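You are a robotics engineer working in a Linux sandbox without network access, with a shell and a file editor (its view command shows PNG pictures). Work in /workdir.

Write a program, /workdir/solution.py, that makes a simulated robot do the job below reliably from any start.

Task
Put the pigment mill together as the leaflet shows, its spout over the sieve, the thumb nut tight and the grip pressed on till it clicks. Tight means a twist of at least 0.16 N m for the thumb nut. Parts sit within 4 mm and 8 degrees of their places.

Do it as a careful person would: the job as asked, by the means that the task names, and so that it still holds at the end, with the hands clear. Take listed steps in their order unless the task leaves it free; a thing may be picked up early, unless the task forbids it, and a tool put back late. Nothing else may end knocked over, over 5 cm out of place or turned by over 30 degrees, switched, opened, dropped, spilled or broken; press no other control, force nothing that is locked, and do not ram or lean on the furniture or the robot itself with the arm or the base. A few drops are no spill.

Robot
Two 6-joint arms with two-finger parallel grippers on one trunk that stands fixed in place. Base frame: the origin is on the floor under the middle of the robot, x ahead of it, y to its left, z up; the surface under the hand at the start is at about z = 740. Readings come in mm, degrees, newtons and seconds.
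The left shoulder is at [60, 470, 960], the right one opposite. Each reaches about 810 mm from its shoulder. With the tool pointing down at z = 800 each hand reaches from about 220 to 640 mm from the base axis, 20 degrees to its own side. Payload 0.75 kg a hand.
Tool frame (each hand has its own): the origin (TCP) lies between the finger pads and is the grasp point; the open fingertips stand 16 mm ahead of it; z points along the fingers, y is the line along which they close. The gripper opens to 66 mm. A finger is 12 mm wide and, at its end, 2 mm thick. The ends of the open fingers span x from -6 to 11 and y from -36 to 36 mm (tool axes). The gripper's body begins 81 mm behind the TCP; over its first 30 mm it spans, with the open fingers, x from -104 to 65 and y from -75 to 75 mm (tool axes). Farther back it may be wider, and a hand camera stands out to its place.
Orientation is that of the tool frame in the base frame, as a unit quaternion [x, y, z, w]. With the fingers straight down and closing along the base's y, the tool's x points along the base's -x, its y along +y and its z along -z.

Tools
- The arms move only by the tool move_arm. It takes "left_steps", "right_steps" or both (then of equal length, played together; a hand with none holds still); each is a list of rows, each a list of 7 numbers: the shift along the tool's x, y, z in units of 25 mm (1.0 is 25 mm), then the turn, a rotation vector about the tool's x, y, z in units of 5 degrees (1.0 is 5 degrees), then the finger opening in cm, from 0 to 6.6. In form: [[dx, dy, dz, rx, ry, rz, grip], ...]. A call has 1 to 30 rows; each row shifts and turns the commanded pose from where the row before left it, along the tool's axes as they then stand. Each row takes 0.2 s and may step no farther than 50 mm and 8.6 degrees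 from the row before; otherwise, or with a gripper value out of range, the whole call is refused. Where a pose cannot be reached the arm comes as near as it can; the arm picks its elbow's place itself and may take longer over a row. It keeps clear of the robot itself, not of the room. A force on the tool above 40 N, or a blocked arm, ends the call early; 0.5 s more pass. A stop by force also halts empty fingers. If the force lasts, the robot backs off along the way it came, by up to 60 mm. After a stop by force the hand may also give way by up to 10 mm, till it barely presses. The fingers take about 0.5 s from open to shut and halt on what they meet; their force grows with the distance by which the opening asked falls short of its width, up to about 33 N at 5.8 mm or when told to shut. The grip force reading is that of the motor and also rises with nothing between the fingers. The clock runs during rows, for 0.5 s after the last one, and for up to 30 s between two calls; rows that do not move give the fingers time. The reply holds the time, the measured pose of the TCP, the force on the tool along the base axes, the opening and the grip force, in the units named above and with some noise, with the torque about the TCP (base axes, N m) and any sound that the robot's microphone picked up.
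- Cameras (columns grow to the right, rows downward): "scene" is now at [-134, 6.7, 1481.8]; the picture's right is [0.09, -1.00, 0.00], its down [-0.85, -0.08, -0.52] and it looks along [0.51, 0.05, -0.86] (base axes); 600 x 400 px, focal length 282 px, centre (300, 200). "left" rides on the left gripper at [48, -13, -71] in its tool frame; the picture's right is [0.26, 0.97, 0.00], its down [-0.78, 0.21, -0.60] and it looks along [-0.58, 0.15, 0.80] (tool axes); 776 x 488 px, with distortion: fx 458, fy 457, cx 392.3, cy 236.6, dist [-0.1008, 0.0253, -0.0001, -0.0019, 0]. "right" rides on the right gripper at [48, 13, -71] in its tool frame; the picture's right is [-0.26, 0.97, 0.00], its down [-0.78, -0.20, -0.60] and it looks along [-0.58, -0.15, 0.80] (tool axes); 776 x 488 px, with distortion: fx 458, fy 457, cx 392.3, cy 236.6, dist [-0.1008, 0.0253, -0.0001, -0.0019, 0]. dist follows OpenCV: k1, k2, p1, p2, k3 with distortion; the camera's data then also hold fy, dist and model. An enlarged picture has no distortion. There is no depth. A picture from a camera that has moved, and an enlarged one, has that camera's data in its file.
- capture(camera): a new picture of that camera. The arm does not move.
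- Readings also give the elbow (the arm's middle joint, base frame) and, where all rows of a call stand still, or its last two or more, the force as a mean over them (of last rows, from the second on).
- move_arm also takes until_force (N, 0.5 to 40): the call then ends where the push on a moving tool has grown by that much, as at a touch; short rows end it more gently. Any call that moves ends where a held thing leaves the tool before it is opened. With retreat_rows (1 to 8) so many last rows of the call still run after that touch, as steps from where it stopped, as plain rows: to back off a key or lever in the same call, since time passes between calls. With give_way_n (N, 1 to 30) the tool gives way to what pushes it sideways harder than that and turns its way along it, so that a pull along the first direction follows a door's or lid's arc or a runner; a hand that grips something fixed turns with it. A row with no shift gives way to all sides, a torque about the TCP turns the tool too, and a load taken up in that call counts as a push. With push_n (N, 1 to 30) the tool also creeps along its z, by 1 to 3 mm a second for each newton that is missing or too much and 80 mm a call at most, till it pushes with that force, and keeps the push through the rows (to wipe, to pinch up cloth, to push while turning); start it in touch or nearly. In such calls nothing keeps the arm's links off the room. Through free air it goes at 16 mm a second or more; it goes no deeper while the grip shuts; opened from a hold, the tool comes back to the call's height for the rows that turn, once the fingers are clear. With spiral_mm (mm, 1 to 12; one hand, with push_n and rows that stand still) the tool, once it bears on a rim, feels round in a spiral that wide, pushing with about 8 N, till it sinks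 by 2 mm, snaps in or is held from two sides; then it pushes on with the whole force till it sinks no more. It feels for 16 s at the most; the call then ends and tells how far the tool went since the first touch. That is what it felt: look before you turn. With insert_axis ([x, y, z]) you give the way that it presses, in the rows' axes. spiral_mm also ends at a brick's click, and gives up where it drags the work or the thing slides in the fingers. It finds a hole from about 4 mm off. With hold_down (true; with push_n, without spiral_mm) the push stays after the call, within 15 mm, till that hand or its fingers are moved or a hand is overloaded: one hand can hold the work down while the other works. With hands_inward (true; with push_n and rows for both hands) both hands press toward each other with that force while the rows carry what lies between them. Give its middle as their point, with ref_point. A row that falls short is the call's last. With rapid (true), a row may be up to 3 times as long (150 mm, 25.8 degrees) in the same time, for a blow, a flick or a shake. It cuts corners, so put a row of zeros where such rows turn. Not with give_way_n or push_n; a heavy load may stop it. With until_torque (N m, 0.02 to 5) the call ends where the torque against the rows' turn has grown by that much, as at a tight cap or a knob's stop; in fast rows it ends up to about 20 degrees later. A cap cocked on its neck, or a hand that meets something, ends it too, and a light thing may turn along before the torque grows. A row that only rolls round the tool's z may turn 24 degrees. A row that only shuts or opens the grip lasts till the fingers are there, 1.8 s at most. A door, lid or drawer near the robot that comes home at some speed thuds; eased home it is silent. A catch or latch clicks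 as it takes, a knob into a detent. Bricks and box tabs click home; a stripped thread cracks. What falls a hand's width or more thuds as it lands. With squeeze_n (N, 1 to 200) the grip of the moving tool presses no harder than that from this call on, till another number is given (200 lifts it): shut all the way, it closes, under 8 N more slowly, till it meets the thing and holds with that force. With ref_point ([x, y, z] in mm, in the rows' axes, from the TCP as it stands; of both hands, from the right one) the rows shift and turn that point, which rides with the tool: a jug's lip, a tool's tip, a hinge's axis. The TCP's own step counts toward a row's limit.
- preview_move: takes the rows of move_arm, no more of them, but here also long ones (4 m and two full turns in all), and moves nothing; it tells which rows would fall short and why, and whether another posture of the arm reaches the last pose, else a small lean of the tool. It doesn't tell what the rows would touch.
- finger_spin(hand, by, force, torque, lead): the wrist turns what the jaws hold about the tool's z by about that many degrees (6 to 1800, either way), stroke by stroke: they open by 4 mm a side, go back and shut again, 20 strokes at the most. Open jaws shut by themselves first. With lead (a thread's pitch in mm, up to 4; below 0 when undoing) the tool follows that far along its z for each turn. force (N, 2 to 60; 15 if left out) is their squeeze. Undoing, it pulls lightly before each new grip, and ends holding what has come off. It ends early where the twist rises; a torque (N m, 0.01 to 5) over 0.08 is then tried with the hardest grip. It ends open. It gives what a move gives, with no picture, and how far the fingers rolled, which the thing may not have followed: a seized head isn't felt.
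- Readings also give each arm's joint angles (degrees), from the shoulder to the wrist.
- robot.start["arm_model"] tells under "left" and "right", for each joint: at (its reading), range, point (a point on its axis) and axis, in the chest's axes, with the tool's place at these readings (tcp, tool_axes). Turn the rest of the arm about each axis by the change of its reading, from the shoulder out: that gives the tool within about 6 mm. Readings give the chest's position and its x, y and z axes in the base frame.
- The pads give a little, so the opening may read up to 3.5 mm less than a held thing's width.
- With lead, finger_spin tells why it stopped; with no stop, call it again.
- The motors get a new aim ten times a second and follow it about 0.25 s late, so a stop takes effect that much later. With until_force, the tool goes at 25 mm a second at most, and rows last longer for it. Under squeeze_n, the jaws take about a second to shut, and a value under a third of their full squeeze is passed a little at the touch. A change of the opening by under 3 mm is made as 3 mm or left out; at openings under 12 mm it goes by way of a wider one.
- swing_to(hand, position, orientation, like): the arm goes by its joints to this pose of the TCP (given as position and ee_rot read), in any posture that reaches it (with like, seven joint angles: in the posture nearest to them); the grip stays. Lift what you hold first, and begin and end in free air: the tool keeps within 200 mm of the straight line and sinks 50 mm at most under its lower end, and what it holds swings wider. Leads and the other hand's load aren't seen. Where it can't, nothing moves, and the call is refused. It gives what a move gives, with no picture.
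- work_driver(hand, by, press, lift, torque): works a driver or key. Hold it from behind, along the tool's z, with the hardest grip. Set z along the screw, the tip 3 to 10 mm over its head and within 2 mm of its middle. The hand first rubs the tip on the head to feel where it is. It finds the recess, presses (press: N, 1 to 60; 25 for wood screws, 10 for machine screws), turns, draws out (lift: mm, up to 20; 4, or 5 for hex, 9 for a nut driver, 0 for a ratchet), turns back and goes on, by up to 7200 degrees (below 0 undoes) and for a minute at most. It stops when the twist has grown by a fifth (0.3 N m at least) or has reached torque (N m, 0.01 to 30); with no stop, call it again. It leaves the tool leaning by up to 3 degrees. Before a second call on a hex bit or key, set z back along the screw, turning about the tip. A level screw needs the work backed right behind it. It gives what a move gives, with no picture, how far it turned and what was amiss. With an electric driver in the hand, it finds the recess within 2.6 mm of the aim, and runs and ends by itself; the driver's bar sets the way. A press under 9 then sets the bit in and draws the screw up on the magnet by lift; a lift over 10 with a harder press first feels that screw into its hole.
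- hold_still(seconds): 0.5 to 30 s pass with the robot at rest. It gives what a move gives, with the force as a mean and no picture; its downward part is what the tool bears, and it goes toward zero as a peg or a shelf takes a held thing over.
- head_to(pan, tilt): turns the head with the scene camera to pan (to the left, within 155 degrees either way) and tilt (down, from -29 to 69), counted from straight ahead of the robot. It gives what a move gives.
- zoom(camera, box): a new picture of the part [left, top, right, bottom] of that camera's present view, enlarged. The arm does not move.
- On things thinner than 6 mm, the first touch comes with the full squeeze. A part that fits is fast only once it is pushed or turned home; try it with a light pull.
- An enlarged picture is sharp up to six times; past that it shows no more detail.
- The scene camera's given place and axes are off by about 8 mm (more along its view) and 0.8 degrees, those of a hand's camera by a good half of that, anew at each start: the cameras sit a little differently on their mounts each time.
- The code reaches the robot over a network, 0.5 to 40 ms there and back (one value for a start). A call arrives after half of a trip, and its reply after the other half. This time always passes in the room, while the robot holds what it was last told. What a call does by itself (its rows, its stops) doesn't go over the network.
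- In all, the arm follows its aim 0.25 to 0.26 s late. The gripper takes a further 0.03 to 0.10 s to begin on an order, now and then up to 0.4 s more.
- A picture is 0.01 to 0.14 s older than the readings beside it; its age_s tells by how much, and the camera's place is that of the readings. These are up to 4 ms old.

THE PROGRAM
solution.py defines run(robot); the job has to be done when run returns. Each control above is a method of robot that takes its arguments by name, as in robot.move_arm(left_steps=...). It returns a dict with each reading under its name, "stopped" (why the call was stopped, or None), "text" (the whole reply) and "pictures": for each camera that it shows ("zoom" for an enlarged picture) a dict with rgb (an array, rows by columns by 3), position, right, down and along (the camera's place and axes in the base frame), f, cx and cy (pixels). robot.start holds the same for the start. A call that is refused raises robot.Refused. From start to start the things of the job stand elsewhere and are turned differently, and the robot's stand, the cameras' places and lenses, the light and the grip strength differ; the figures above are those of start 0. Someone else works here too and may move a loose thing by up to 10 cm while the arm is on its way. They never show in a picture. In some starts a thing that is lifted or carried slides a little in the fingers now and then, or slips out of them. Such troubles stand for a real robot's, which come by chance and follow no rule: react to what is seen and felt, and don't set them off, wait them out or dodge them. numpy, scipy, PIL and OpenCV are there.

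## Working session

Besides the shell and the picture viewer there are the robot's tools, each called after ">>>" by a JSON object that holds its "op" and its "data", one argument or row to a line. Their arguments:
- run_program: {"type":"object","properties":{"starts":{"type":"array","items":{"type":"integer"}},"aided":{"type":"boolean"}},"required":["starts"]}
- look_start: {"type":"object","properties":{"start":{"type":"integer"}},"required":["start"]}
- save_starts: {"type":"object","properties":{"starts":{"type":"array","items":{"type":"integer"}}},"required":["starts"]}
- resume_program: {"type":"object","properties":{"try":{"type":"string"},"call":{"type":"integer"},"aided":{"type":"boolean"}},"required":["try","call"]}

Start 0 reads:
t: 0.0
left_position: [319.0, 153.0, 1045.1]
left_ee_rot: [0.002, 1.0, 0.007, -0.007]
left_force: [-0.3, -0.7, -0.5]
left_ft_torque: [-0.01, 0.04, -0.02]
left_width: 65.9
left_grasp_force: 0.1
left_joint angles: [50.7, 10.5, 0.0, 79.4, 0.1, 91.3, 50.5]
left_elbow: [132.0, 382.0, 1243.9]
right_position: [279.1, -73.3, 1045.4]
right_ee_rot: [-0.002, 1.0, -0.009, -0.005]
right_force: [0.4, 0.7, 0.2]
right_ft_torque: [0.0, 0.0, -0.02]
right_width: 65.9
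right_grasp_force: 0.0
right_joint angles: [61.1, 20.0, 0.0, 65.5, 0.1, 95.7, 60.8]
right_elbow: [137.0, -331.0, 1222.1]
chest position: [0.0, 0.1, 960.2]
chest axes: [[1.0, 0.0, 0.0], [0.0, 1.0, 0.0], [0.0, 0.0, 1.0]]
head pan, tilt: [5.2, 58.9]
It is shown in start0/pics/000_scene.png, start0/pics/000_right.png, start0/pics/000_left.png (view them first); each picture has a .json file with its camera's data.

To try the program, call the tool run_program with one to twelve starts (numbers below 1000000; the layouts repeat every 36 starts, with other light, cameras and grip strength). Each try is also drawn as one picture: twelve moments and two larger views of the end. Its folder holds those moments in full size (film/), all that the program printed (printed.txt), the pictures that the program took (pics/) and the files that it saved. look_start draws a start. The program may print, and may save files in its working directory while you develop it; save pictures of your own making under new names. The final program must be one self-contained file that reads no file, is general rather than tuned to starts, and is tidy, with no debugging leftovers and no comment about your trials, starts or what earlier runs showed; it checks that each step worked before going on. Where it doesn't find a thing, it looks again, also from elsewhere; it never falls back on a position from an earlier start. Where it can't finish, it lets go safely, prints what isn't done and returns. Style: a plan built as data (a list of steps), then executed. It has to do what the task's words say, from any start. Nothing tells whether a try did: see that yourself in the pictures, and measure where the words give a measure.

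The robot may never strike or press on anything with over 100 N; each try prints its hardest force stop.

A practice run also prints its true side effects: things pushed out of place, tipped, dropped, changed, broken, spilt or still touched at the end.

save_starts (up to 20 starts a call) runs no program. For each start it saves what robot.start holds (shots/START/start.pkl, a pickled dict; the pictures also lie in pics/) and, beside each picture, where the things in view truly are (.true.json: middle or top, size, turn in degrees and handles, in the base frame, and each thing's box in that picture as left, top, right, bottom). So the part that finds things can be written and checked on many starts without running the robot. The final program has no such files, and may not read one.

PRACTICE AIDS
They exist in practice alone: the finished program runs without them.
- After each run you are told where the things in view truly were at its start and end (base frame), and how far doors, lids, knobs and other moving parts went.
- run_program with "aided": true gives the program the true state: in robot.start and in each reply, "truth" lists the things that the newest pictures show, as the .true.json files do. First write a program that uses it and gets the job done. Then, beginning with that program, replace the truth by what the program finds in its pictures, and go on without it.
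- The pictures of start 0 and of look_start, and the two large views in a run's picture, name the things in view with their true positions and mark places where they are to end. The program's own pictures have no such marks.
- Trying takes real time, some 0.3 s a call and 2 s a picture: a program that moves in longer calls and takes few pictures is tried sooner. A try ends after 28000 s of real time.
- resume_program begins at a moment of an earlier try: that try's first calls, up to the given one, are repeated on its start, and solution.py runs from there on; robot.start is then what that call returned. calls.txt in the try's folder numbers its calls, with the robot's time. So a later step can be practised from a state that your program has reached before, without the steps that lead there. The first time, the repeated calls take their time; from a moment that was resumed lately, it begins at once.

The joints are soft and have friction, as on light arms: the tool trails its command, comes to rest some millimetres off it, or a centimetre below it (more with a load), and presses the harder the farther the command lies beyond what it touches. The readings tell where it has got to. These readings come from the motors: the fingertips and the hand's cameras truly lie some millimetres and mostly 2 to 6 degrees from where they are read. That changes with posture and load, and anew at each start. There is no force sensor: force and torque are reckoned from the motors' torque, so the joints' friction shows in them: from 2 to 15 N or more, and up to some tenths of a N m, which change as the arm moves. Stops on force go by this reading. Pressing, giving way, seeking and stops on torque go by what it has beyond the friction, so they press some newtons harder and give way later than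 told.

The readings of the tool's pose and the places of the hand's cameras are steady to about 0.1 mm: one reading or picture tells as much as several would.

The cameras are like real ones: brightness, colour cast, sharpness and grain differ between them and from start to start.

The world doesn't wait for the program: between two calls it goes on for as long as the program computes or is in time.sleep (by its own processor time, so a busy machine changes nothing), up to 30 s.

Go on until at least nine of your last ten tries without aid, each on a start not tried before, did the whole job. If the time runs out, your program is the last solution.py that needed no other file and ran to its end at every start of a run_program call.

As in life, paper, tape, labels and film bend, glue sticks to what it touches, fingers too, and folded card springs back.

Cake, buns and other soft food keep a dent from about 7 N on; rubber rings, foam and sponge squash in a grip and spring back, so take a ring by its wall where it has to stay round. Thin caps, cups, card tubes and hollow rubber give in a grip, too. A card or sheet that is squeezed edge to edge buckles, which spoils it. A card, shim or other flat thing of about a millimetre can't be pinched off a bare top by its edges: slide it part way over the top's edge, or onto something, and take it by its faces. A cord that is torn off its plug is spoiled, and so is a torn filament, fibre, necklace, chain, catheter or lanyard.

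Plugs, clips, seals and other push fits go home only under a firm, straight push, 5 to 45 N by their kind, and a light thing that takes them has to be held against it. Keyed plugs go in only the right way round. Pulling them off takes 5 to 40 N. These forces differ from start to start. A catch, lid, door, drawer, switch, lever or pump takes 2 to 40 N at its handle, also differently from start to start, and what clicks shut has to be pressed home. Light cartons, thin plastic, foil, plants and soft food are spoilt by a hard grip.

```bash
cd /workdir; ls -laR . | head -50; cat start0/pics/*.json; nproc; free -g; python3 -V
```

```text
.:
total 16
drwxr-xr-x  4 agent agent 4096 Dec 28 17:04 .
drwxr-xr-x 22 root  root  4096 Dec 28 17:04 ..
drwxr-xr-x  2 agent agent 4096 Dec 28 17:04 pics
drwxr-xr-x  3 agent agent 4096 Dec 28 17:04 start0

./pics:
total 8
drwxr-xr-x 2 agent agent 4096 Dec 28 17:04 .
drwxr-xr-x 4 agent agent 4096 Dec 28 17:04 ..

./start0:
total 12
drwxr-xr-x 3 agent agent 4096 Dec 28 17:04 .
drwxr-xr-x 4 agent agent 4096 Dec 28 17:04 ..
drwxr-xr-x 2 agent agent 4096 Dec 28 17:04 pics

./start0/pics:
total 1416
drwxr-xr-x 2 agent agent   4096 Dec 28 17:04 .
drwxr-xr-x 3 agent agent   4096 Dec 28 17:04 ..
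-rw-r--r-- 1 agent agent    276 Jan  1  1970 000_left.json
-rw-r--r-- 1 agent agent 520839 Jan  1  1970 000_left.png
-rw-r--r-- 1 agent agent    277 Jan  1  1970 000_right.json
-rw-r--r-- 1 agent agent 552106 Jan  1  1970 000_right.png
-rw-r--r-- 1 agent agent    194 Jan  1  1970 000_scene.json
-rw-r--r-- 1 agent agent 350632 Jan  1  1970 000_scene.png
{"position": [272.4, 139.1, 1116.8], "right": [-0.2524, 0.9675, 0.0162], "down": [0.7847, 0.1948, 0.5885], "along": [0.5662, 0.1612, -0.8084], "f": 458.0, "cx": 392.3, "cy": 236.6, "fy": 457.0, "dist": [-0.1008, 0.0253, -0.0001, -0.0019, 0], "model": "radial", "age_s": 0.122}{"position": [231.5, -60.0, 1118.2], "right": [0.2528, 0.9673, -0.0216], "down": [0.7825, -0.1913, 0.5925], "along": [0.569, -0.1668, -0.8053], "f": 458.0, "cx": 392.3, "cy": 236.6, "fy": 457.0, "dist": [-0.1008, 0.0253, -0.0001, -0.0019, 0], "model": "radial", "age_s": 0.121}{"position": [-134.0, 6.7, 1481.8], "right": [0.0904, -0.9959, 0.0], "down": [-0.8532, -0.0774, -0.5158], "along": [0.5137, 0.0466, -0.8567], "f": 282.2, "cx": 300.0, "cy": 200.0, "age_s": 0.11}2
               total        used        free      shared  buff/cache   available
Mem:               3           0           3           0           0           3
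Swap:              0           0           0
Python 3.13.15
```

View /workdir/start0/pics/000_scene.png

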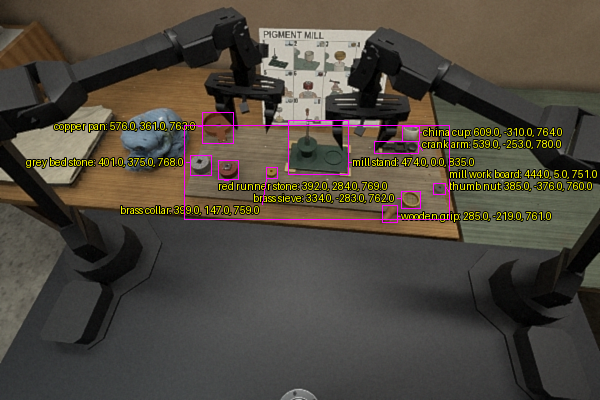

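View /workdir/start0/pics/000_right.png

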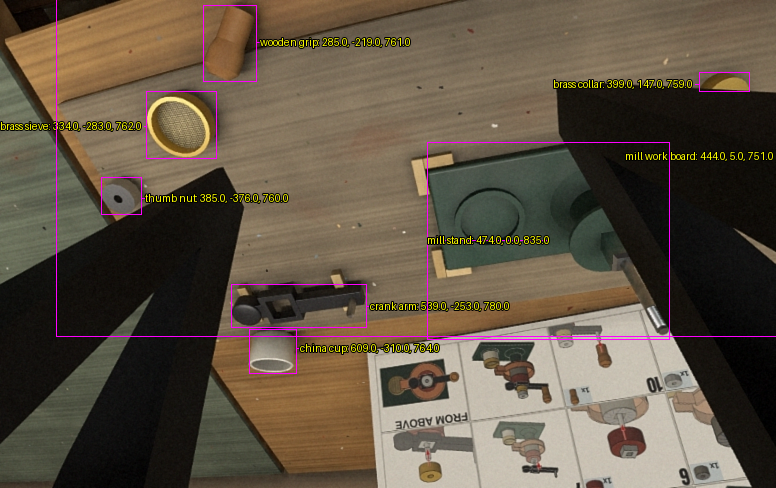

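View /workdir/start0/pics/000_left.png

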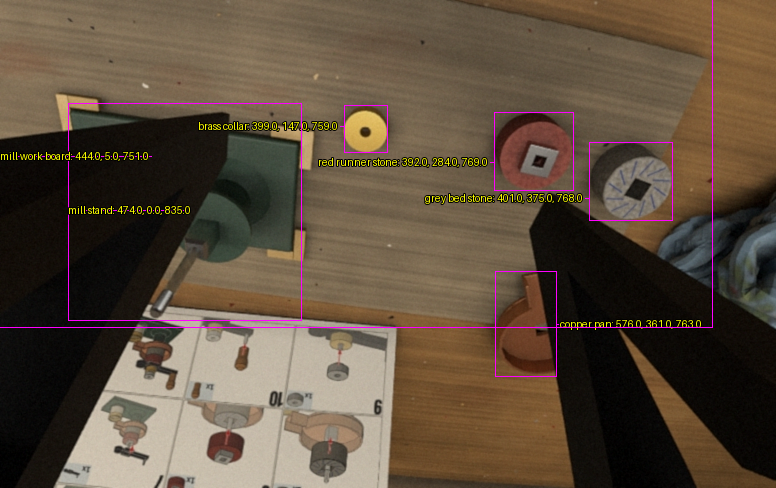

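>>> {"op": "save_starts", "data": {
  "starts": [0,1,2,3,4,5,6,7,8,9,10,11,12,13,14,15,16,17,18,19]
}}

```text
shots/0: start.pkl, pics/000_scene.true.json, pics/000_right.true.json, pics/000_left.true.json
shots/1: start.pkl, pics/000_scene.true.json, pics/000_right.true.json, pics/000_left.true.json
shots/2: start.pkl, pics/000_scene.true.json, pics/000_right.true.json, pics/000_left.true.json
shots/3: start.pkl, pics/000_scene.true.json, pics/000_right.true.json, pics/000_left.true.json
shots/4: start.pkl, pics/000_scene.true.json, pics/000_right.true.json, pics/000_left.true.json
shots/5: start.pkl, pics/000_scene.true.json, pics/000_right.true.json, pics/000_left.true.json
shots/6: start.pkl, pics/000_scene.true.json, pics/000_right.true.json, pics/000_left.true.json
shots/7: start.pkl, pics/000_scene.true.json, pics/000_right.true.json, pics/000_left.true.json
shots/8: start.pkl, pics/000_scene.true.json, pics/000_right.true.json, pics/000_left.true.json
shots/9: start.pkl, pics/000_scene.true.json, pics/000_right.true.json, pics/000_left.true.json
shots/10: start.pkl, pics/000_scene.true.json, pics/000_right.true.json, pics/000_left.true.json
shots/11: start.pkl, pics/000_scene.true.json, pics/000_right.true.json, pics/000_left.true.json
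shots/12: start.pkl, pics/000_scene.true.json, pics/000_right.true.json, pics/000_left.true.json
shots/13: start.pkl, pics/000_scene.true.json, pics/000_right.true.json, pics/000_left.true.json
shots/14: start.pkl, pics/000_scene.true.json, pics/000_right.true.json, pics/000_left.true.json
shots/15: start.pkl, pics/000_scene.true.json, pics/000_right.true.json, pics/000_left.true.json
shots/16: start.pkl, pics/000_scene.true.json, pics/000_right.true.json, pics/000_left.true.json
shots/17: start.pkl, pics/000_scene.true.json, pics/000_right.true.json, pics/000_left.true.json
shots/18: start.pkl, pics/000_scene.true.json, pics/000_right.true.json, pics/000_left.true.json
shots/19: start.pkl, pics/000_scene.true.json, pics/000_right.true.json, pics/000_left.true.json
```

```bash
cd /workdir; ls -R shots | head -40; cat shots/0/pics/*scene*.true.json; python3 -c "
import pickle
d=pickle.load(open('shots/0/start.pkl','rb'))
for k,v in d.items():
    if k!='pictures': print(k,':',v)
for k,v in d['pictures'].items(): print(k,{a:(b if a!='rgb' else b.shape) for a,b in v.items()})
"; pip list 2>/dev/null
```

```text
shots:
0
1
10
11
12
13
14
15
16
17
18
19
2
3
4
5
6
7
8
9

shots/0:
pics
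start.pkl

shots/0/pics:
000_left.json
000_left.png
000_left.true.json
000_right.json
000_right.png
000_right.true.json
000_scene.json
000_scene.png
000_scene.true.json

shots/1:
pics
start.pkl
{"time_s": 0.0, "things": [{"name": "china cup", "centre": [609.0, -310.0, 764.0], "size": [50.0, 50.0, 34.0], "yaw": -23.0, "tilt": 22, "foot_top_z": [736.0, 792.0], "box": [402, 126, 419, 141]}, {"name": "brass sieve", "centre": [334.0, -283.0, 762.0], "size": [52.0, 52.0, 20.0], "yaw": -4.0, "tilt": 0, "foot_top_z": [752.0, 772.0], "box": [401, 191, 420, 208]}, {"name": "copper pan", "centre": [576.0, 361.0, 763.0], "size": [130.0, 104.0, 23.0], "yaw": -155.0, "tilt": 0, "foot_top_z": [752.0, 775.0], "box": [202, 112, 233, 143]}, {"name": "grey bed stone", "centre": [401.0, 375.0, 768.0], "size": [57.0, 57.0, 32.0], "yaw": -9.0, "tilt": 0, "foot_top_z": [752.0, 784.0], "box": [190, 155, 211, 175]}, {"name": "red runner stone", "centre": [392.0, 284.0, 769.0], "size": [58.0, 55.0, 34.0], "yaw": -3.0, "tilt": 0, "foot_top_z": [752.0, 786.0], "box": [218, 160, 238, 179]}, {"name": "crank arm", "centre": [539.0, -253.0, 780.0], "size": [143.0, 38.0, 36.0], "yaw": -90.0, "tilt": 0, "foot_top_z": [762.0, 798.0], "box": [374, 141, 418, 153]}, {"name": "brass collar", "centre": [399.0, 147.0, 759.0], "size": [34.0, 32.0, 14.0], "yaw": 20.0, "tilt": 0, "foot_top_z": [752.0, 766.0], "box": [266, 167, 277, 178]}, {"name": "thumb nut", "centre": [385.0, -376.0, 760.0], "size": [32.0, 30.0, 17.0], "yaw": 138.0, "tilt": 0, "foot_top_z": [752.0, 769.0], "box": [433, 183, 445, 194]}, {"name": "wooden grip", "centre": [285.0, -219.0, 761.0], "size": [27.0, 27.0, 50.0], "yaw": 146.0, "tilt": 63, "foot_top_z": [738.0, 785.0], "box": [382, 205, 397, 222]}, {"name": "mill stand", "centre": [474.0,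 0.0, 835.0], "size": [190.0, 110.0, 167.0], "yaw": -90.0, "tilt": 0, "foot_top_z": [752.0, 919.0], "box": [288, 120, 348, 174]}, {"name": "mill work board", "centre": [444.0, 5.0, 751.0], "size": [800.0, 300.0, 22.0], "yaw": -90.0, "tilt": 0, "foot_top_z": [740.0, 762.0], "box": [184, 125, 449, 219]}]}stopped : None
text : t: 0.0
left_position: [319.0, 153.0, 1045.1]
left_ee_rot: [0.002, 1.0, 0.007, -0.007]
left_force: [-0.3, -0.7, -0.5]
left_ft_torque: [-0.01, 0.04, -0.02]
left_width: 65.9
left_grasp_force: 0.1
left_joint angles: [50.7, 10.5, 0.0, 79.4, 0.1, 91.3, 50.5]
left_elbow: [132.0, 382.0, 1243.9]
right_position: [279.1, -73.3, 1045.4]
right_ee_rot: [-0.002, 1.0, -0.009, -0.005]
right_force: [0.4, 0.7, 0.2]
right_ft_torque: [0.0, 0.0, -0.02]
right_width: 65.9
right_grasp_force: 0.0
right_joint angles: [61.1, 20.0, 0.0, 65.5, 0.1, 95.7, 60.8]
right_elbow: [137.0, -331.0, 1222.1]
chest position: [0.0, 0.1, 960.2]
chest axes: [[1.0, 0.0, 0.0], [0.0, 1.0, 0.0], [0.0, 0.0, 1.0]]
head pan, tilt: [5.2, 58.9]
t : 0.0
left_position : [319.0, 153.0, 1045.1]
left_ee_rot : [0.002, 1.0, 0.007, -0.007]
left_force : [-0.3, -0.7, -0.5]
left_ft_torque : [-0.01, 0.04, -0.02]
left_width : 65.9
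left_grasp_force : 0.1
left_joint angles : [50.7, 10.5, 0.0, 79.4, 0.1, 91.3, 50.5]
left_elbow : [132.0, 382.0, 1243.9]
right_position : [279.1, -73.3, 1045.4]
right_ee_rot : [-0.002, 1.0, -0.009, -0.005]
right_force : [0.4, 0.7, 0.2]
right_ft_torque : [0.0, 0.0, -0.02]
right_width : 65.9
right_grasp_force : 0.0
right_joint angles : [61.1, 20.0, 0.0, 65.5, 0.1, 95.7, 60.8]
right_elbow : [137.0, -331.0, 1222.1]
chest position : [0.0, 0.1, 960.2]
chest axes : [[1.0, 0.0, 0.0], [0.0, 1.0, 0.0], [0.0, 0.0, 1.0]]
head pan, tilt : [5.2, 58.9]
arm_model : {'left': {'at': [50.69, 10.5, 0.0, 79.38, 0.15, 91.3, 50.48], 'range': [[-175.0, 175.0], [-104.0, 70.0], [0.0, 0.0], [2.0, 178.0], [-175.0, 175.0], [-105.0, 126.0], [-175.0, 175.0]], 'point': [[60.0, 470.0, -48.0], [60.0, 470.0, 0.0], [60.0, 470.0, 0.0], [131.7, 382.4, 284.1], [258.4, 227.6, 284.5], [321.8, 150.3, 284.7], [320.2, 151.8, 180.0]], 'axis': [[0.0, 0.0, -1.0], [0.7737, 0.6335, 0.0], [0.0, 0.0, 0.0], [0.7737, 0.6335, 0.0], [-0.6335, 0.7737, -0.0021], [0.7737, 0.6335, -0.0026], [0.0151, -0.0143, 0.9998]], 'slides': [False, False, False, False, False, False, False], 'tcp': [318.9, 153.1, 85.0], 'tool_axes': [[-0.9999, 0.0029, 0.0143], [0.0031, 0.9999, 0.0143], [-0.0143, 0.0143, -0.9998]]}, 'right': {'at': [61.08, 19.98, 0.0, 65.52, 0.07, 95.74, 60.82], 'range': [[-175.0, 175.0], [-104.0, 70.0], [0.0, 0.0], [2.0, 178.0], [-175.0, 175.0], [-105.0, 126.0], [-175.0, 175.0]], 'point': [[60.0, -470.0, -48.1], [60.0, -470.0, 0.0], [60.0, -470.0, 0.0], [136.6, -331.3, 261.6], [233.1, -156.8, 277.3], [281.3, -69.5, 285.2], [280.1, -71.5, 180.4]], 'axis': [[0.0, 0.0, 1.0], [-0.8753, 0.4837, 0.0], [0.0, 0.0, 0.0], [-0.8753, 0.4837, 0.0], [0.4822, 0.8726, 0.0785], [-0.8753, 0.4836, 0.0013], [-0.0116, -0.0183, -0.9998]], 'slides':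 [False, False, False, False, False, False, False], 'tcp': [279.1, -73.2, 85.5], 'tool_axes': [[-0.9999, -0.0037, 0.0108], [-0.0039, 0.9998, -0.0182], [-0.0108, -0.0183, -0.9998]]}}
scene {'position': array([-134. ,    6.7, 1481.8]), 'right': array([ 0.0904, -0.9959,  0.    ]), 'down': array([-0.8532, -0.0774, -0.5158]), 'along': array([ 0.5137,  0.0466, -0.8567]), 'f': 282.2, 'cx': 300.0, 'cy': 200.0, 'age_s': 0.11, 'rgb': (400, 600, 3)}
right {'position': array([ 231.5,  -60. , 1118.2]), 'right': array([ 0.2528,  0.9673, -0.0216]), 'down': array([ 0.7825, -0.1913,  0.5925]), 'along': array([ 0.569 , -0.1668, -0.8053]), 'f': 458.0, 'cx': 392.3, 'cy': 236.6, 'fy': 457.0, 'dist': array([-1.008e-01,  2.530e-02, -1.000e-04, -1.900e-03,  0.000e+00]), 'model': 'radial', 'age_s': 0.121, 'rgb': (488, 776, 3)}
left {'position': array([ 272.4,  139.1, 1116.8]), 'right': array([-0.2524,  0.9675,  0.0162]), 'down': array([0.7847, 0.1948, 0.5885]), 'along': array([ 0.5662,  0.1612, -0.8084]), 'f': 458.0, 'cx': 392.3, 'cy': 236.6, 'fy': 457.0, 'dist': array([-1.008e-01,  2.530e-02, -1.000e-04, -1.900e-03,  0.000e+00]), 'model': 'radial', 'age_s': 0.122, 'rgb': (488, 776, 3)}
```

View /workdir/m_scene.png

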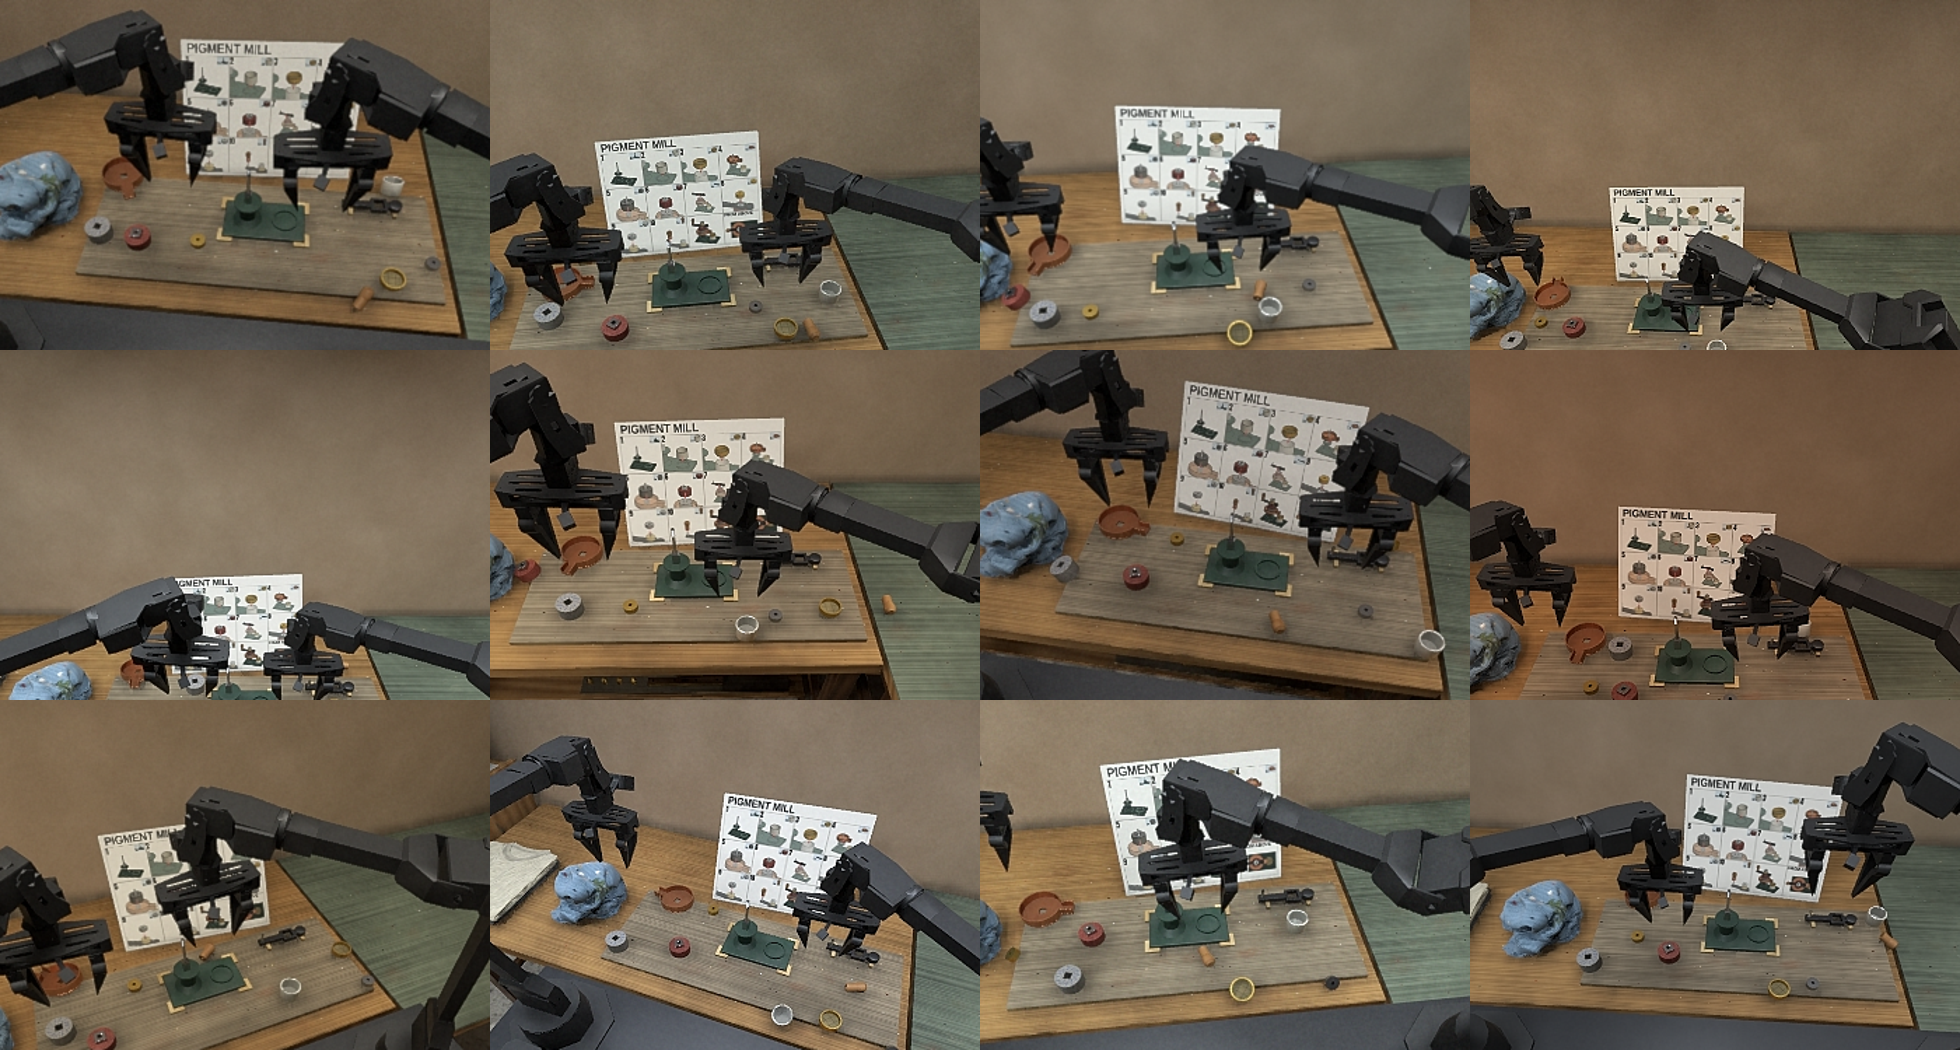

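```bash
cd /workdir; python3 -c "
import json,glob,pickle
from collections import defaultdict
D=defaultdict(list)
for s in range(20):
    d=json.load(open(f'shots/{s}/pics/000_scene.true.json'))
    for t in d['things']: D[t['name']].append((s,{k:v for k,v in t.items() if k not in ('name','box','size')}))
for n in D:
    print(n)
    for s,t in D[n]: print('  ',s,*[v if k in('centre','yaw','tilt','foot_top_z') else (k,v) for k,v in t.items()])
for s in range(20):
    d=pickle.load(open(f'shots/{s}/start.pkl','rb'))
    print(s,d['left_position'],d['right_position'],d['head pan, tilt'],d['chest position'],d['pictures']['scene']['f'],d['pictures']['left']['f'])
"
cat > solution.py <<'E'
import numpy as np
def run(robot):
    print(robot.start['text'])
    r=robot.head_to(pan=0,tilt=35)
    print(r['text'])
    r=robot.capture(camera='scene')
    p=r['pictures']['scene']
    def proj(P):
        d=np.array(P)-p['position']
        return p['cx']+p['f']*d@p['right']/(d@p['along']), p['cy']+p['f']*d@p['down']/(d@p['along'])
    print(r['text'])
    r=robot.move_arm(left_steps=[[0,1.5,0,0,0,0,6.6]]*6,right_steps=[[0,-1.5,0,0,0,0,6.6]]*6)
    print(r['text'])
    r=robot.capture(camera='scene')
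    u,v=proj([700,0,880])
    r=robot.zoom(camera='scene',box=[u-75,v-50,u+75,v+50])
    print(r['text'])
    for du in (-30,30):
        for dv in (-25,0,25):
            r=robot.zoom(camera='scene',box=[u+du-37,v+dv-25,u+du+38,v+dv+25])
E
```

```text
china cup
   0 [609.0, -310.0, 764.0] -23.0 22 [736.0, 792.0]
   1 [513.0, -335.0, 769.0] 41.0 0 [752.0, 786.0]
   2 [380.0, -162.0, 769.0] -105.0 0 [752.0, 786.0]
   3 [350.0, 1.0, 769.0] -25.0 0 [752.0, 786.0]
   4 [332.0, -371.0, 769.0] -118.0 0 [752.0, 786.0]
   5 [413.0, -71.0, 769.0] -5.0 0 [752.0, 786.0]
   6 [368.0, -339.0, 769.0] -113.0 0 [752.0, 786.0]
   7 [660.0, -229.0, 764.0] -75.0 22 [737.0, 791.0]
   8 [359.0, -384.0, 769.0] -47.0 0 [752.0, 786.0]
   9 [281.0, 30.0, 765.0] -33.0 25 [735.0, 794.0]
   10 [451.0, -261.0, 769.0] -98.0 0 [752.0, 786.0]
   11 [554.0, -431.0, 769.0] -148.0 0 [752.0, 786.0]
   12 [364.0, -381.0, 769.0] 28.0 0 [752.0, 786.0]
   13 [318.0, -202.0, 769.0] -153.0 0 [752.0, 786.0]
   14 [444.0, -264.0, 769.0] 77.0 0 [752.0, 786.0]
   15 [454.0, -272.0, 769.0] -76.0 0 [752.0, 786.0]
   16 [331.0, -330.0, 769.0] 43.0 0 [752.0, 786.0]
   17 [448.0, -340.0, 769.0] -100.0 0 [752.0, 786.0]
   18 [394.0, -352.0, 769.0] -166.0 0 [752.0, 786.0]
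   19 [476.0, -303.0, 769.0] -173.0 0 [752.0, 786.0]
brass sieve
   0 [334.0, -283.0, 762.0] -4.0 0 [752.0, 772.0]
   1 [421.0, -208.0, 762.0] -89.0 0 [752.0, 772.0]
   2 [333.0, -89.0, 758.0] -87.0 27 [737.0, 779.0]
   3 [280.0, 130.0, 757.0] -163.0 23 [735.0, 779.0]
   4 [466.0, -256.0, 762.0] -75.0 0 [752.0, 772.0]
   5 [477.0, -271.0, 762.0] 96.0 0 [752.0, 772.0]
   6 [656.0, -280.0, 758.0] -112.0 25 [734.0, 781.0]
   7 [381.0, 52.0, 762.0] -63.0 0 [752.0, 772.0]
   8 [436.0, -581.0, 762.0] 6.0 0 [752.0, 772.0]
   9 [308.0, -83.0, 762.0] -132.0 0 [752.0, 772.0]
   10 [284.0, -105.0, 758.0] 59.0 28 [732.0, 784.0]
   11 [300.0, -146.0, 762.0] -45.0 0 [752.0, 772.0]
   12 [328.0, -241.0, 762.0] 28.0 0 [752.0, 772.0]
   13 [307.0, 10.0, 762.0] -121.0 0 [752.0, 772.0]
   14 [347.0, -99.0, 762.0] 97.0 0 [752.0, 772.0]
   15 [442.0, -177.0, 762.0] 40.0 0 [752.0, 772.0]
   16 [301.0, -53.0, 762.0] -88.0 0 [752.0, 772.0]
   17 [373.0, 49.0, 762.0] 22.0 0 [752.0, 772.0]
   18 [400.0, -91.0, 762.0] -92.0 0 [752.0, 772.0]
   19 [412.0, -62.0, 762.0] 125.0 0 [752.0, 772.0]
copper pan
   0 [576.0, 361.0, 763.0] -155.0 0 [752.0, 775.0]
   1 [619.0, 307.0, 763.0] -90.0 0 [752.0, 775.0]
   2 [601.0, 373.0, 763.0] 158.0 0 [752.0, 775.0]
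   3 [550.0, 522.0, 763.0] 9.0 0 [752.0, 775.0]
   4 [600.0, 337.0, 763.0] -171.0 10 [739.0, 787.0]
   5 [664.0, 351.0, 763.0] 161.0 0 [752.0, 775.0]
   6 [624.0, 374.0, 763.0] -102.0 0 [752.0, 775.0]
   7 [593.0, 343.0, 763.0] 175.0 0 [752.0, 775.0]
   8 [622.0, 144.0, 760.0] 43.0 8 [736.0, 783.0]
   9 [573.0, 459.0, 763.0] 80.0 0 [752.0, 775.0]
   10 [569.0, 351.0, 763.0] -91.0 0 [752.0, 775.0]
   11 [611.0, 247.0, 761.0] 16.0 8 [739.0, 784.0]
   12 [569.0, 347.0, 763.0] -28.0 0 [752.0, 775.0]
   13 [507.0, 254.0, 763.0] 105.0 0 [752.0, 775.0]
   14 [556.0, 378.0, 763.0] -164.0 0 [752.0, 775.0]
   15 [565.0, 352.0, 763.0] 70.0 0 [752.0, 775.0]
   16 [519.0, 357.0, 763.0] -90.0 0 [752.0, 775.0]
   17 [563.0, 309.0, 763.0] -100.0 0 [752.0, 775.0]
   18 [647.0, 357.0, 763.0] 53.0 0 [752.0, 775.0]
   19 [553.0, 191.0, 763.0] 26.0 0 [752.0, 775.0]
grey bed stone
   0 [401.0, 375.0, 768.0] -9.0 0 [752.0, 784.0]
   1 [511.0, 328.0, 768.0] 132.0 0 [752.0, 784.0]
   2 [407.0, 337.0, 768.0] -175.0 0 [752.0, 784.0]
   3 [356.0, 554.0, 768.0] 87.0 0 [752.0, 784.0]
   4 [545.0, 145.0, 768.0] -165.0 0 [752.0, 784.0]
   5 [483.0, 335.0, 768.0] 46.0 0 [752.0, 784.0]
   6 [453.0, 467.0, 765.0] 73.0 20 [738.0, 792.0]
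   7 [568.0, 242.0, 768.0] -180.0 0 [752.0, 784.0]
   8 [445.0, 147.0, 768.0] 4.0 0 [752.0, 784.0]
   9 [347.0, 527.0, 768.0] -18.0 0 [752.0, 784.0]
   10 [344.0, 268.0, 768.0] -103.0 0 [752.0, 784.0]
   11 [355.0, 340.0, 768.0] 103.0 0 [752.0, 784.0]
   12 [394.0, 375.0, 768.0] -80.0 0 [752.0, 784.0]
   13 [388.0, 370.0, 768.0] 5.0 0 [752.0, 784.0]
   14 [405.0, 328.0, 768.0] 31.0 0 [752.0, 784.0]
   15 [371.0, 292.0, 768.0] -170.0 0 [752.0, 784.0]
   16 [388.0, 327.0, 768.0] 104.0 0 [752.0, 784.0]
   17 [410.0, 253.0, 768.0] -105.0 0 [752.0, 784.0]
   18 [403.0, 403.0, 768.0] 168.0 0 [752.0, 784.0]
   19 [418.0, 158.0, 768.0] -61.0 0 [752.0, 784.0]
red runner stone
   0 [392.0, 284.0, 769.0] -3.0 0 [752.0, 786.0]
   1 [463.0, 174.0, 769.0] 55.0 0 [752.0, 786.0]
   2 [468.0, 420.0, 765.0] 98.0 18 [739.0, 791.0]
   3 [416.0, 409.0, 769.0] 172.0 0 [752.0, 786.0]
   4 [409.0, 143.0, 769.0] 0.0 0 [752.0, 786.0]
   5 [610.0, 471.0, 765.0] 97.0 17 [739.0, 790.0]
   6 [455.0, 297.0, 769.0] 110.0 0 [752.0, 786.0]
   7 [427.0, 207.0, 769.0] 149.0 0 [752.0, 786.0]
   8 [387.0, 67.0, 769.0] -177.0 0 [752.0, 786.0]
   9 [392.0, 355.0, 769.0] -54.0 0 [752.0, 786.0]
   10 [471.0, 231.0, 769.0] 124.0 0 [752.0, 786.0]
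   11 [396.0, 138.0, 769.0] -147.0 0 [752.0, 786.0]
   12 [397.0, 242.0, 769.0] -108.0 0 [752.0, 786.0]
   13 [357.0, 230.0, 769.0] 116.0 0 [752.0, 786.0]
   14 [418.0, 220.0, 769.0] -65.0 0 [752.0, 786.0]
   15 [546.0, 186.0, 769.0] 177.0 0 [752.0, 786.0]
   16 [625.0, 322.0, 757.0] 146.0 0 [740.0, 774.0]
   17 [397.0, 147.0, 769.0] -80.0 0 [752.0, 786.0]
   18 [446.0, 313.0, 769.0] -115.0 0 [752.0, 786.0]
   19 [547.0, 323.0, 769.0] -166.0 0 [752.0, 786.0]
crank arm
   0 [539.0, -253.0, 780.0] -90.0 0 [762.0, 798.0]
   1 [639.0, -253.0, 780.0] -90.0 0 [762.0, 798.0]
   2 [589.0, -253.0, 780.0] -90.0 0 [762.0, 798.0]
   3 [539.0, -103.0, 780.0] -90.0 0 [762.0, 798.0]
   4 [539.0, -253.0, 780.0] -90.0 0 [762.0, 798.0]
   5 [639.0, -203.0, 780.0] -90.0 0 [762.0, 798.0]
   6 [589.0, -203.0, 780.0] -90.0 0 [762.0, 798.0]
   7 [589.0, -203.0, 780.0] -90.0 0 [762.0, 798.0]
   8 [539.0, -453.0, 780.0] -90.0 0 [762.0, 798.0]
   9 [539.0, -103.0, 780.0] -90.0 0 [762.0, 798.0]
   10 [539.0, -253.0, 780.0] -90.0 0 [762.0, 798.0]
   11 [539.0, -303.0, 780.0] -90.0 0 [762.0, 798.0]
   12 [539.0, -253.0, 780.0] -90.0 0 [762.0, 798.0]
   13 [539.0, -253.0, 780.0] -90.0 0 [762.0, 798.0]
   14 [539.0, -203.0, 780.0] -90.0 0 [762.0, 798.0]
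   15 [539.0, -253.0, 780.0] -90.0 0 [762.0, 798.0]
   16 [539.0, -203.0, 780.0] -90.0 0 [762.0, 798.0]
   17 [589.0, -303.0, 780.0] -90.0 0 [762.0, 798.0]
   18 [589.0, -253.0, 780.0] -90.0 0 [762.0, 798.0]
   19 [589.0, -253.0, 780.0] -90.0 0 [762.0, 798.0]
brass collar
   0 [399.0, 147.0, 759.0] 20.0 0 [752.0, 766.0]
   1 [712.0, 279.0, 747.0] 80.0 0 [740.0, 754.0]
   2 [413.0, 240.0, 759.0] -107.0 0 [752.0, 766.0]
   3 [434.0, 515.0, 759.0] 0.0 0 [752.0, 766.0]
   4 [423.0, 239.0, 759.0] 1.0 0 [752.0, 766.0]
   5 [489.0, 198.0, 759.0] -1.0 0 [752.0, 766.0]
   6 [594.0, 232.0, 759.0] 7.0 0 [752.0, 766.0]
   7 [449.0, 292.0, 759.0] -100.0 0 [752.0, 766.0]
   8 [522.0, -34.0, 759.0] 149.0 0 [752.0, 766.0]
   9 [568.0, 323.0, 759.0] 23.0 0 [752.0, 766.0]
   10 [438.0, 415.0, 754.0] -38.0 30 [737.0, 772.0]
   11 [448.0, 232.0, 759.0] -6.0 0 [752.0, 766.0]
   12 [406.0, 148.0, 759.0] -26.0 0 [752.0, 766.0]
   13 [344.0, 145.0, 759.0] -165.0 0 [752.0, 766.0]
   14 [345.0, 468.0, 753.0] -32.0 26 [737.0, 770.0]
   15 [458.0, 190.0, 759.0] -15.0 0 [752.0, 766.0]
   16 [523.0, 194.0, 759.0] 127.0 0 [752.0, 766.0]
   17 [600.0, 140.0, 759.0] 70.0 0 [752.0, 766.0]
   18 [523.0, 376.0, 759.0] 18.0 0 [752.0, 766.0]
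   19 [516.0, 412.0, 756.0] 28.0 38 [736.0, 775.0]
thumb nut
   0 [385.0, -376.0, 760.0] 138.0 0 [752.0, 769.0]
   1 [493.0, -151.0, 760.0] 60.0 0 [752.0, 769.0]
   2 [451.0, -269.0, 760.0] 36.0 0 [752.0, 769.0]
   3 [361.0, 87.0, 760.0] 35.0 0 [752.0, 769.0]
   4 [465.0, -325.0, 760.0] -104.0 0 [752.0, 769.0]
   5 [455.0, -140.0, 760.0] -43.0 0 [752.0, 769.0]
   6 [439.0, -217.0, 760.0] 134.0 0 [752.0, 769.0]
   7 [417.0, -34.0, 760.0] 53.0 0 [752.0, 769.0]
   8 [316.0, -584.0, 760.0] 72.0 0 [752.0, 769.0]
   9 [283.0, -234.0, 753.0] -61.0 43 [732.0, 774.0]
   10 [284.0, -306.0, 753.0] -155.0 46 [733.0, 774.0]
   11 [322.0, -231.0, 760.0] 47.0 0 [752.0, 769.0]
   12 [278.0, -386.0, 755.0] 91.0 90 [733.0, 777.0]
   13 [314.0, -86.0, 760.0] 107.0 0 [752.0, 769.0]
   14 [300.0, -218.0, 760.0] 94.0 0 [752.0, 769.0]
   15 [342.0, 17.0, 760.0] -16.0 0 [752.0, 769.0]
   16 [566.0, 90.0, 760.0] 119.0 0 [752.0, 769.0]
   17 [333.0, -179.0, 751.0] -89.0 22 [737.0, 765.0]
   18 [372.0, -215.0, 760.0] -120.0 0 [752.0, 769.0]
   19 [330.0, -77.0, 751.0] -51.0 19 [736.0, 766.0]
wooden grip
   0 [285.0, -219.0, 761.0] 146.0 63 [738.0, 785.0]
   1 [412.0, -266.0, 765.0] 8.0 86 [749.0, 780.0]
   2 [444.0, -149.0, 765.0] 160.0 86 [749.0, 780.0]
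   3 [310.0, -169.0, 765.0] -110.0 86 [749.0, 780.0]
   4 [646.0, -309.0, 753.0] 148.0 86 [735.0, 770.0]
   5 [494.0, -418.0, 753.0] 83.0 86 [732.0, 774.0]
   6 [379.0, -30.0, 765.0] 21.0 86 [749.0, 780.0]
   7 [324.0, -133.0, 757.0] 132.0 103 [738.0, 776.0]
   8 [562.0, -240.0, 765.0] 129.0 86 [749.0, 780.0]
   9 [427.0, -128.0, 765.0] 109.0 86 [749.0, 780.0]
   10 [375.0, -36.0, 765.0] 19.0 86 [749.0, 780.0]
   11 [476.0, -454.0, 760.0] -88.0 113 [735.0, 784.0]
   12 [474.0, -214.0, 765.0] -132.0 86 [749.0, 780.0]
   13 [442.0, -378.0, 765.0] -107.0 84 [749.0, 781.0]
   14 [335.0, -352.0, 761.0] -98.0 60 [734.0, 789.0]
   15 [487.0, -384.0, 765.0] 82.0 86 [749.0, 780.0]
   16 [244.0, -105.0, 753.0] -33.0 86 [732.0, 774.0]
   17 [495.0, -190.0, 765.0] -105.0 86 [747.0, 782.0]
   18 [387.0, -159.0, 765.0] 49.0 86 [749.0, 780.0]
   19 [602.0, -366.0, 765.0] 157.0 86 [749.0, 780.0]
mill stand
   0 [474.0, 0.0, 835.0] -90.0 0 [752.0, 919.0]
   1 [574.0, 0.0, 835.0] -90.0 0 [752.0, 919.0]
   2 [524.0, 0.0, 835.0] -90.0 0 [752.0, 919.0]
   3 [474.0, 150.0, 835.0] -90.0 0 [752.0, 919.0]
   4 [474.0, 0.0, 835.0] -90.0 0 [752.0, 919.0]
   5 [574.0, 50.0, 835.0] -90.0 0 [752.0, 919.0]
   6 [524.0, 50.0, 835.0] -90.0 0 [752.0, 919.0]
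   7 [524.0, 50.0, 835.0] -90.0 0 [752.0, 919.0]
   8 [474.0, -200.0, 835.0] -90.0 0 [752.0, 919.0]
   9 [474.0, 150.0, 835.0] -90.0 0 [752.0, 919.0]
   10 [474.0, 0.0, 835.0] -90.0 0 [752.0, 919.0]
   11 [474.0, -50.0, 835.0] -90.0 0 [752.0, 919.0]
   12 [474.0, 0.0, 835.0] -90.0 0 [752.0, 919.0]
   13 [474.0, 0.0, 835.0] -90.0 0 [752.0, 919.0]
   14 [474.0, 50.0, 835.0] -90.0 0 [752.0, 919.0]
   15 [474.0, 0.0, 835.0] -90.0 0 [752.0, 919.0]
   16 [474.0, 50.0, 835.0] -90.0 0 [752.0, 919.0]
   17 [524.0, -50.0, 835.0] -90.0 0 [752.0, 919.0]
   18 [524.0, 0.0, 835.0] -90.0 0 [752.0, 919.0]
   19 [524.0, 0.0, 835.0] -90.0 0 [752.0, 919.0]
mill work board
   0 [444.0, 5.0, 751.0] -90.0 0 [740.0, 762.0]
   1 [544.0, 5.0, 751.0] -90.0 0 [740.0, 762.0]
   2 [494.0, 5.0, 751.0] -90.0 0 [740.0, 762.0]
   3 [444.0, 155.0, 751.0] -90.0 0 [740.0, 762.0]
   4 [444.0, 5.0, 751.0] -90.0 0 [740.0, 762.0]
   5 [544.0, 55.0, 751.0] -90.0 0 [740.0, 762.0]
   6 [494.0, 55.0, 751.0] -90.0 0 [740.0, 762.0]
   7 [494.0, 55.0, 751.0] -90.0 0 [740.0, 762.0]
   8 [444.0, -195.0, 751.0] -90.0 0 [740.0, 762.0]
   9 [444.0, 155.0, 751.0] -90.0 0 [740.0, 762.0]
   10 [444.0, 5.0, 751.0] -90.0 0 [740.0, 762.0]
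   11 [444.0, -45.0, 751.0] -90.0 0 [740.0, 762.0]
   12 [444.0, 5.0, 751.0] -90.0 0 [740.0, 762.0]
   13 [444.0, 5.0, 751.0] -90.0 0 [740.0, 762.0]
   14 [444.0, 55.0, 751.0] -90.0 0 [740.0, 762.0]
   15 [444.0, 5.0, 751.0] -90.0 0 [740.0, 762.0]
   16 [444.0, 55.0, 751.0] -90.0 0 [740.0, 762.0]
   17 [494.0, -45.0, 751.0] -90.0 0 [740.0, 762.0]
   18 [494.0, 5.0, 751.0] -90.0 0 [740.0, 762.0]
   19 [494.0, 5.0, 751.0] -90.0 0 [740.0, 762.0]
blue work t-shirt
   2 [532.0, 552.0, 784.0] ('corners', [[447.0, 653.0, 742.0], [469.0, 477.0, 801.0], [622.0, 481.0, 743.0], [597.0, 700.0, 747.0]]) ('top_z', 884.0) ('own_corners', [[626.0, 560.0, 744.0], [522.0, 533.0, 742.0], [613.0, 681.0, 752.0], [601.0, 493.0, 741.0]]) ('lies_open', 0.12) ('neck', [422.0, 584.0, 744.0])
   3 [482.0, 703.0, 784.0] ('corners', [[397.0, 803.0, 742.0], [419.0, 627.0, 801.0], [572.0, 631.0, 743.0], [546.0, 850.0, 747.0]]) ('top_z', 884.0) ('own_corners', [[576.0, 711.0, 744.0], [471.0, 684.0, 742.0], [562.0, 831.0, 752.0], [551.0, 643.0, 741.0]]) ('lies_open', 0.12) ('neck', [372.0, 734.0, 744.0])
   7 [532.0, 602.0, 784.0] ('corners', [[447.0, 703.0, 742.0], [469.0, 527.0, 801.0], [622.0, 531.0, 743.0], [597.0, 750.0, 747.0]]) ('top_z', 884.0) ('own_corners', [[626.0, 610.0, 744.0], [522.0, 583.0, 742.0], [613.0, 731.0, 752.0], [601.0, 543.0, 741.0]]) ('lies_open', 0.12) ('neck', [422.0, 634.0, 744.0])
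   8 [482.0, 352.0, 784.0] ('corners', [[397.0, 453.0, 742.0], [419.0, 277.0, 801.0], [572.0, 281.0, 743.0], [547.0, 500.0, 747.0]]) ('top_z', 884.0) ('own_corners', [[576.0, 360.0, 744.0], [472.0, 333.0, 742.0], [563.0, 481.0, 752.0], [551.0, 293.0, 741.0]]) ('lies_open', 0.12) ('neck', [372.0, 384.0, 744.0])
   9 [482.0, 702.0, 784.0] ('corners', [[397.0, 803.0, 742.0], [419.0, 627.0, 801.0], [572.0, 631.0, 743.0], [547.0, 850.0, 747.0]]) ('top_z', 884.0) ('own_corners', [[576.0, 710.0, 744.0], [472.0, 683.0, 742.0], [563.0, 831.0, 752.0], [551.0, 643.0, 741.0]]) ('lies_open', 0.12) ('neck', [372.0, 734.0, 744.0])
   10 [482.0, 553.0, 784.0] ('corners', [[397.0, 653.0, 742.0], [419.0, 477.0, 801.0], [572.0, 481.0, 743.0], [546.0, 700.0, 747.0]]) ('top_z', 884.0) ('own_corners', [[576.0, 561.0, 744.0], [471.0, 534.0, 742.0], [563.0, 681.0, 752.0], [551.0, 493.0, 741.0]]) ('lies_open', 0.12) ('neck', [372.0, 584.0, 744.0])
   12 [482.0, 553.0, 784.0] ('corners', [[397.0, 653.0, 742.0], [419.0, 477.0, 801.0], [572.0, 481.0, 743.0], [546.0, 700.0, 747.0]]) ('top_z', 884.0) ('own_corners', [[576.0, 561.0, 744.0], [471.0, 534.0, 742.0], [563.0, 681.0, 752.0], [551.0, 493.0, 741.0]]) ('lies_open', 0.12) ('neck', [372.0, 584.0, 744.0])
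   13 [482.0, 552.0, 784.0] ('corners', [[397.0, 653.0, 742.0], [419.0, 477.0, 801.0], [572.0, 481.0, 743.0], [547.0, 700.0, 747.0]]) ('top_z', 884.0) ('own_corners', [[576.0, 560.0, 744.0], [472.0, 533.0, 742.0], [563.0, 681.0, 752.0], [551.0, 493.0, 741.0]]) ('lies_open', 0.12) ('neck', [372.0, 584.0, 744.0])
   14 [482.0, 603.0, 784.0] ('corners', [[397.0, 703.0, 742.0], [419.0, 527.0, 801.0], [572.0, 531.0, 743.0], [546.0, 750.0, 747.0]]) ('top_z', 884.0) ('own_corners', [[576.0, 611.0, 744.0], [471.0, 584.0, 742.0], [562.0, 731.0, 752.0], [551.0, 543.0, 741.0]]) ('lies_open', 0.12) ('neck', [372.0, 634.0, 744.0])
   15 [482.0, 552.0, 784.0] ('corners', [[397.0, 653.0, 742.0], [419.0, 477.0, 801.0], [572.0, 481.0, 743.0], [547.0, 700.0, 747.0]]) ('top_z', 884.0) ('own_corners', [[576.0, 560.0, 744.0], [472.0, 533.0, 742.0], [563.0, 681.0, 752.0], [551.0, 493.0, 741.0]]) ('lies_open', 0.12) ('neck', [372.0, 584.0, 744.0])
mill leaflet
   4 [721.0, 27.0, 873.0] -86.0 0 [740.0, 1005.0]
   9 [744.0, 150.0, 873.0] -85.0 0 [740.0, 1005.0]
   13 [736.0, -15.0, 873.0] -84.0 0 [740.0, 1005.0]
   15 [733.0, 8.0, 873.0] -84.0 0 [740.0, 1005.0]
0 [319.0, 153.0, 1045.1] [279.1, -73.3, 1045.4] [5.2, 58.9] [0.0, 0.1, 960.2] 282.2 458.0
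1 [317.7, 155.0, 1039.9] [382.9, -164.3, 974.9] [-6.3, 45.7] [-0.0, -0.1, 959.9] 288.7 458.0
2 [354.1, 268.9, 1033.5] [341.4, -84.7, 974.3] [-4.0, 50.5] [-0.0, -0.1, 959.9] 281.7 458.0
3 [372.1, 442.8, 999.7] [285.4, 26.3, 972.4] [2.3, 45.0] [-0.0, -0.0, 960.1] 225.9 458.0
4 [269.6, 107.5, 1072.5] [333.5, -114.0, 974.4] [0.2, 39.3] [-0.0, 0.2, 960.0] 234.9 458.0
5 [304.5, 181.4, 1100.7] [348.2, -47.0, 973.5] [-1.0, 53.4] [-0.1, 0.1, 960.2] 286.1 458.0
6 [395.7, 247.5, 1044.2] [337.4, -102.9, 1014.3] [8.9, 56.3] [0.0, -0.2, 959.8] 300.5 458.0
7 [405.3, 320.9, 1016.8] [344.6, -71.7, 1003.6] [1.7, 44.4] [-0.0, 0.2, 960.1] 282.3 458.0
8 [283.7, 53.7, 1059.7] [305.4, -178.4, 1079.3] [-22.9, 49.8] [0.1, -0.1, 960.0] 270.7 458.0
9 [372.7, 471.7, 1039.6] [350.5, -15.4, 972.4] [19.4, 55.6] [-0.0, 0.2, 960.1] 237.8 458.0
10 [384.3, 312.2, 1062.8] [286.7, -21.6, 1020.0] [-5.7, 58.7] [0.0, 0.0, 960.0] 268.9 458.0
11 [333.5, 117.0, 974.9] [305.7, -178.3, 1093.2] [3.4, 58.5] [-0.1, 0.0, 959.9] 240.1 458.0
12 [355.6, 220.8, 1040.4] [333.9, -112.5, 1010.0] [6.6, 54.9] [0.0, -0.0, 959.9] 233.0 458.0
13 [377.1, 178.8, 996.4] [319.2, -151.5, 1040.3] [-6.1, 58.3] [-0.2, 0.0, 960.1] 273.9 458.0
14 [371.5, 263.7, 1043.1] [279.0, -72.7, 1051.6] [8.2, 58.4] [-0.0, -0.0, 960.0] 304.3 458.0
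15 [376.4, 181.4, 998.0] [373.1, -186.7, 1021.8] [2.6, 52.3] [0.0, -0.0, 959.9] 308.6 458.0
16 [313.1, 164.7, 1037.5] [281.9, -60.9, 1040.2] [-6.4, 63.9] [-0.2, -0.1, 960.0] 261.8 458.0
17 [328.2, 131.8, 1030.6] [261.6, -123.1, 1071.9] [4.1, 53.5] [-0.1, -0.1, 960.1] 289.9 458.0
18 [365.9, 202.0, 1022.0] [347.2, -58.6, 1029.2] [7.3, 45.6] [-0.1, 0.0, 959.7] 240.4 458.0
19 [262.2, 124.3, 1090.8] [334.3, -112.3, 1025.9] [12.4, 41.3] [0.1, -0.0, 960.1] 227.6 458.0
```

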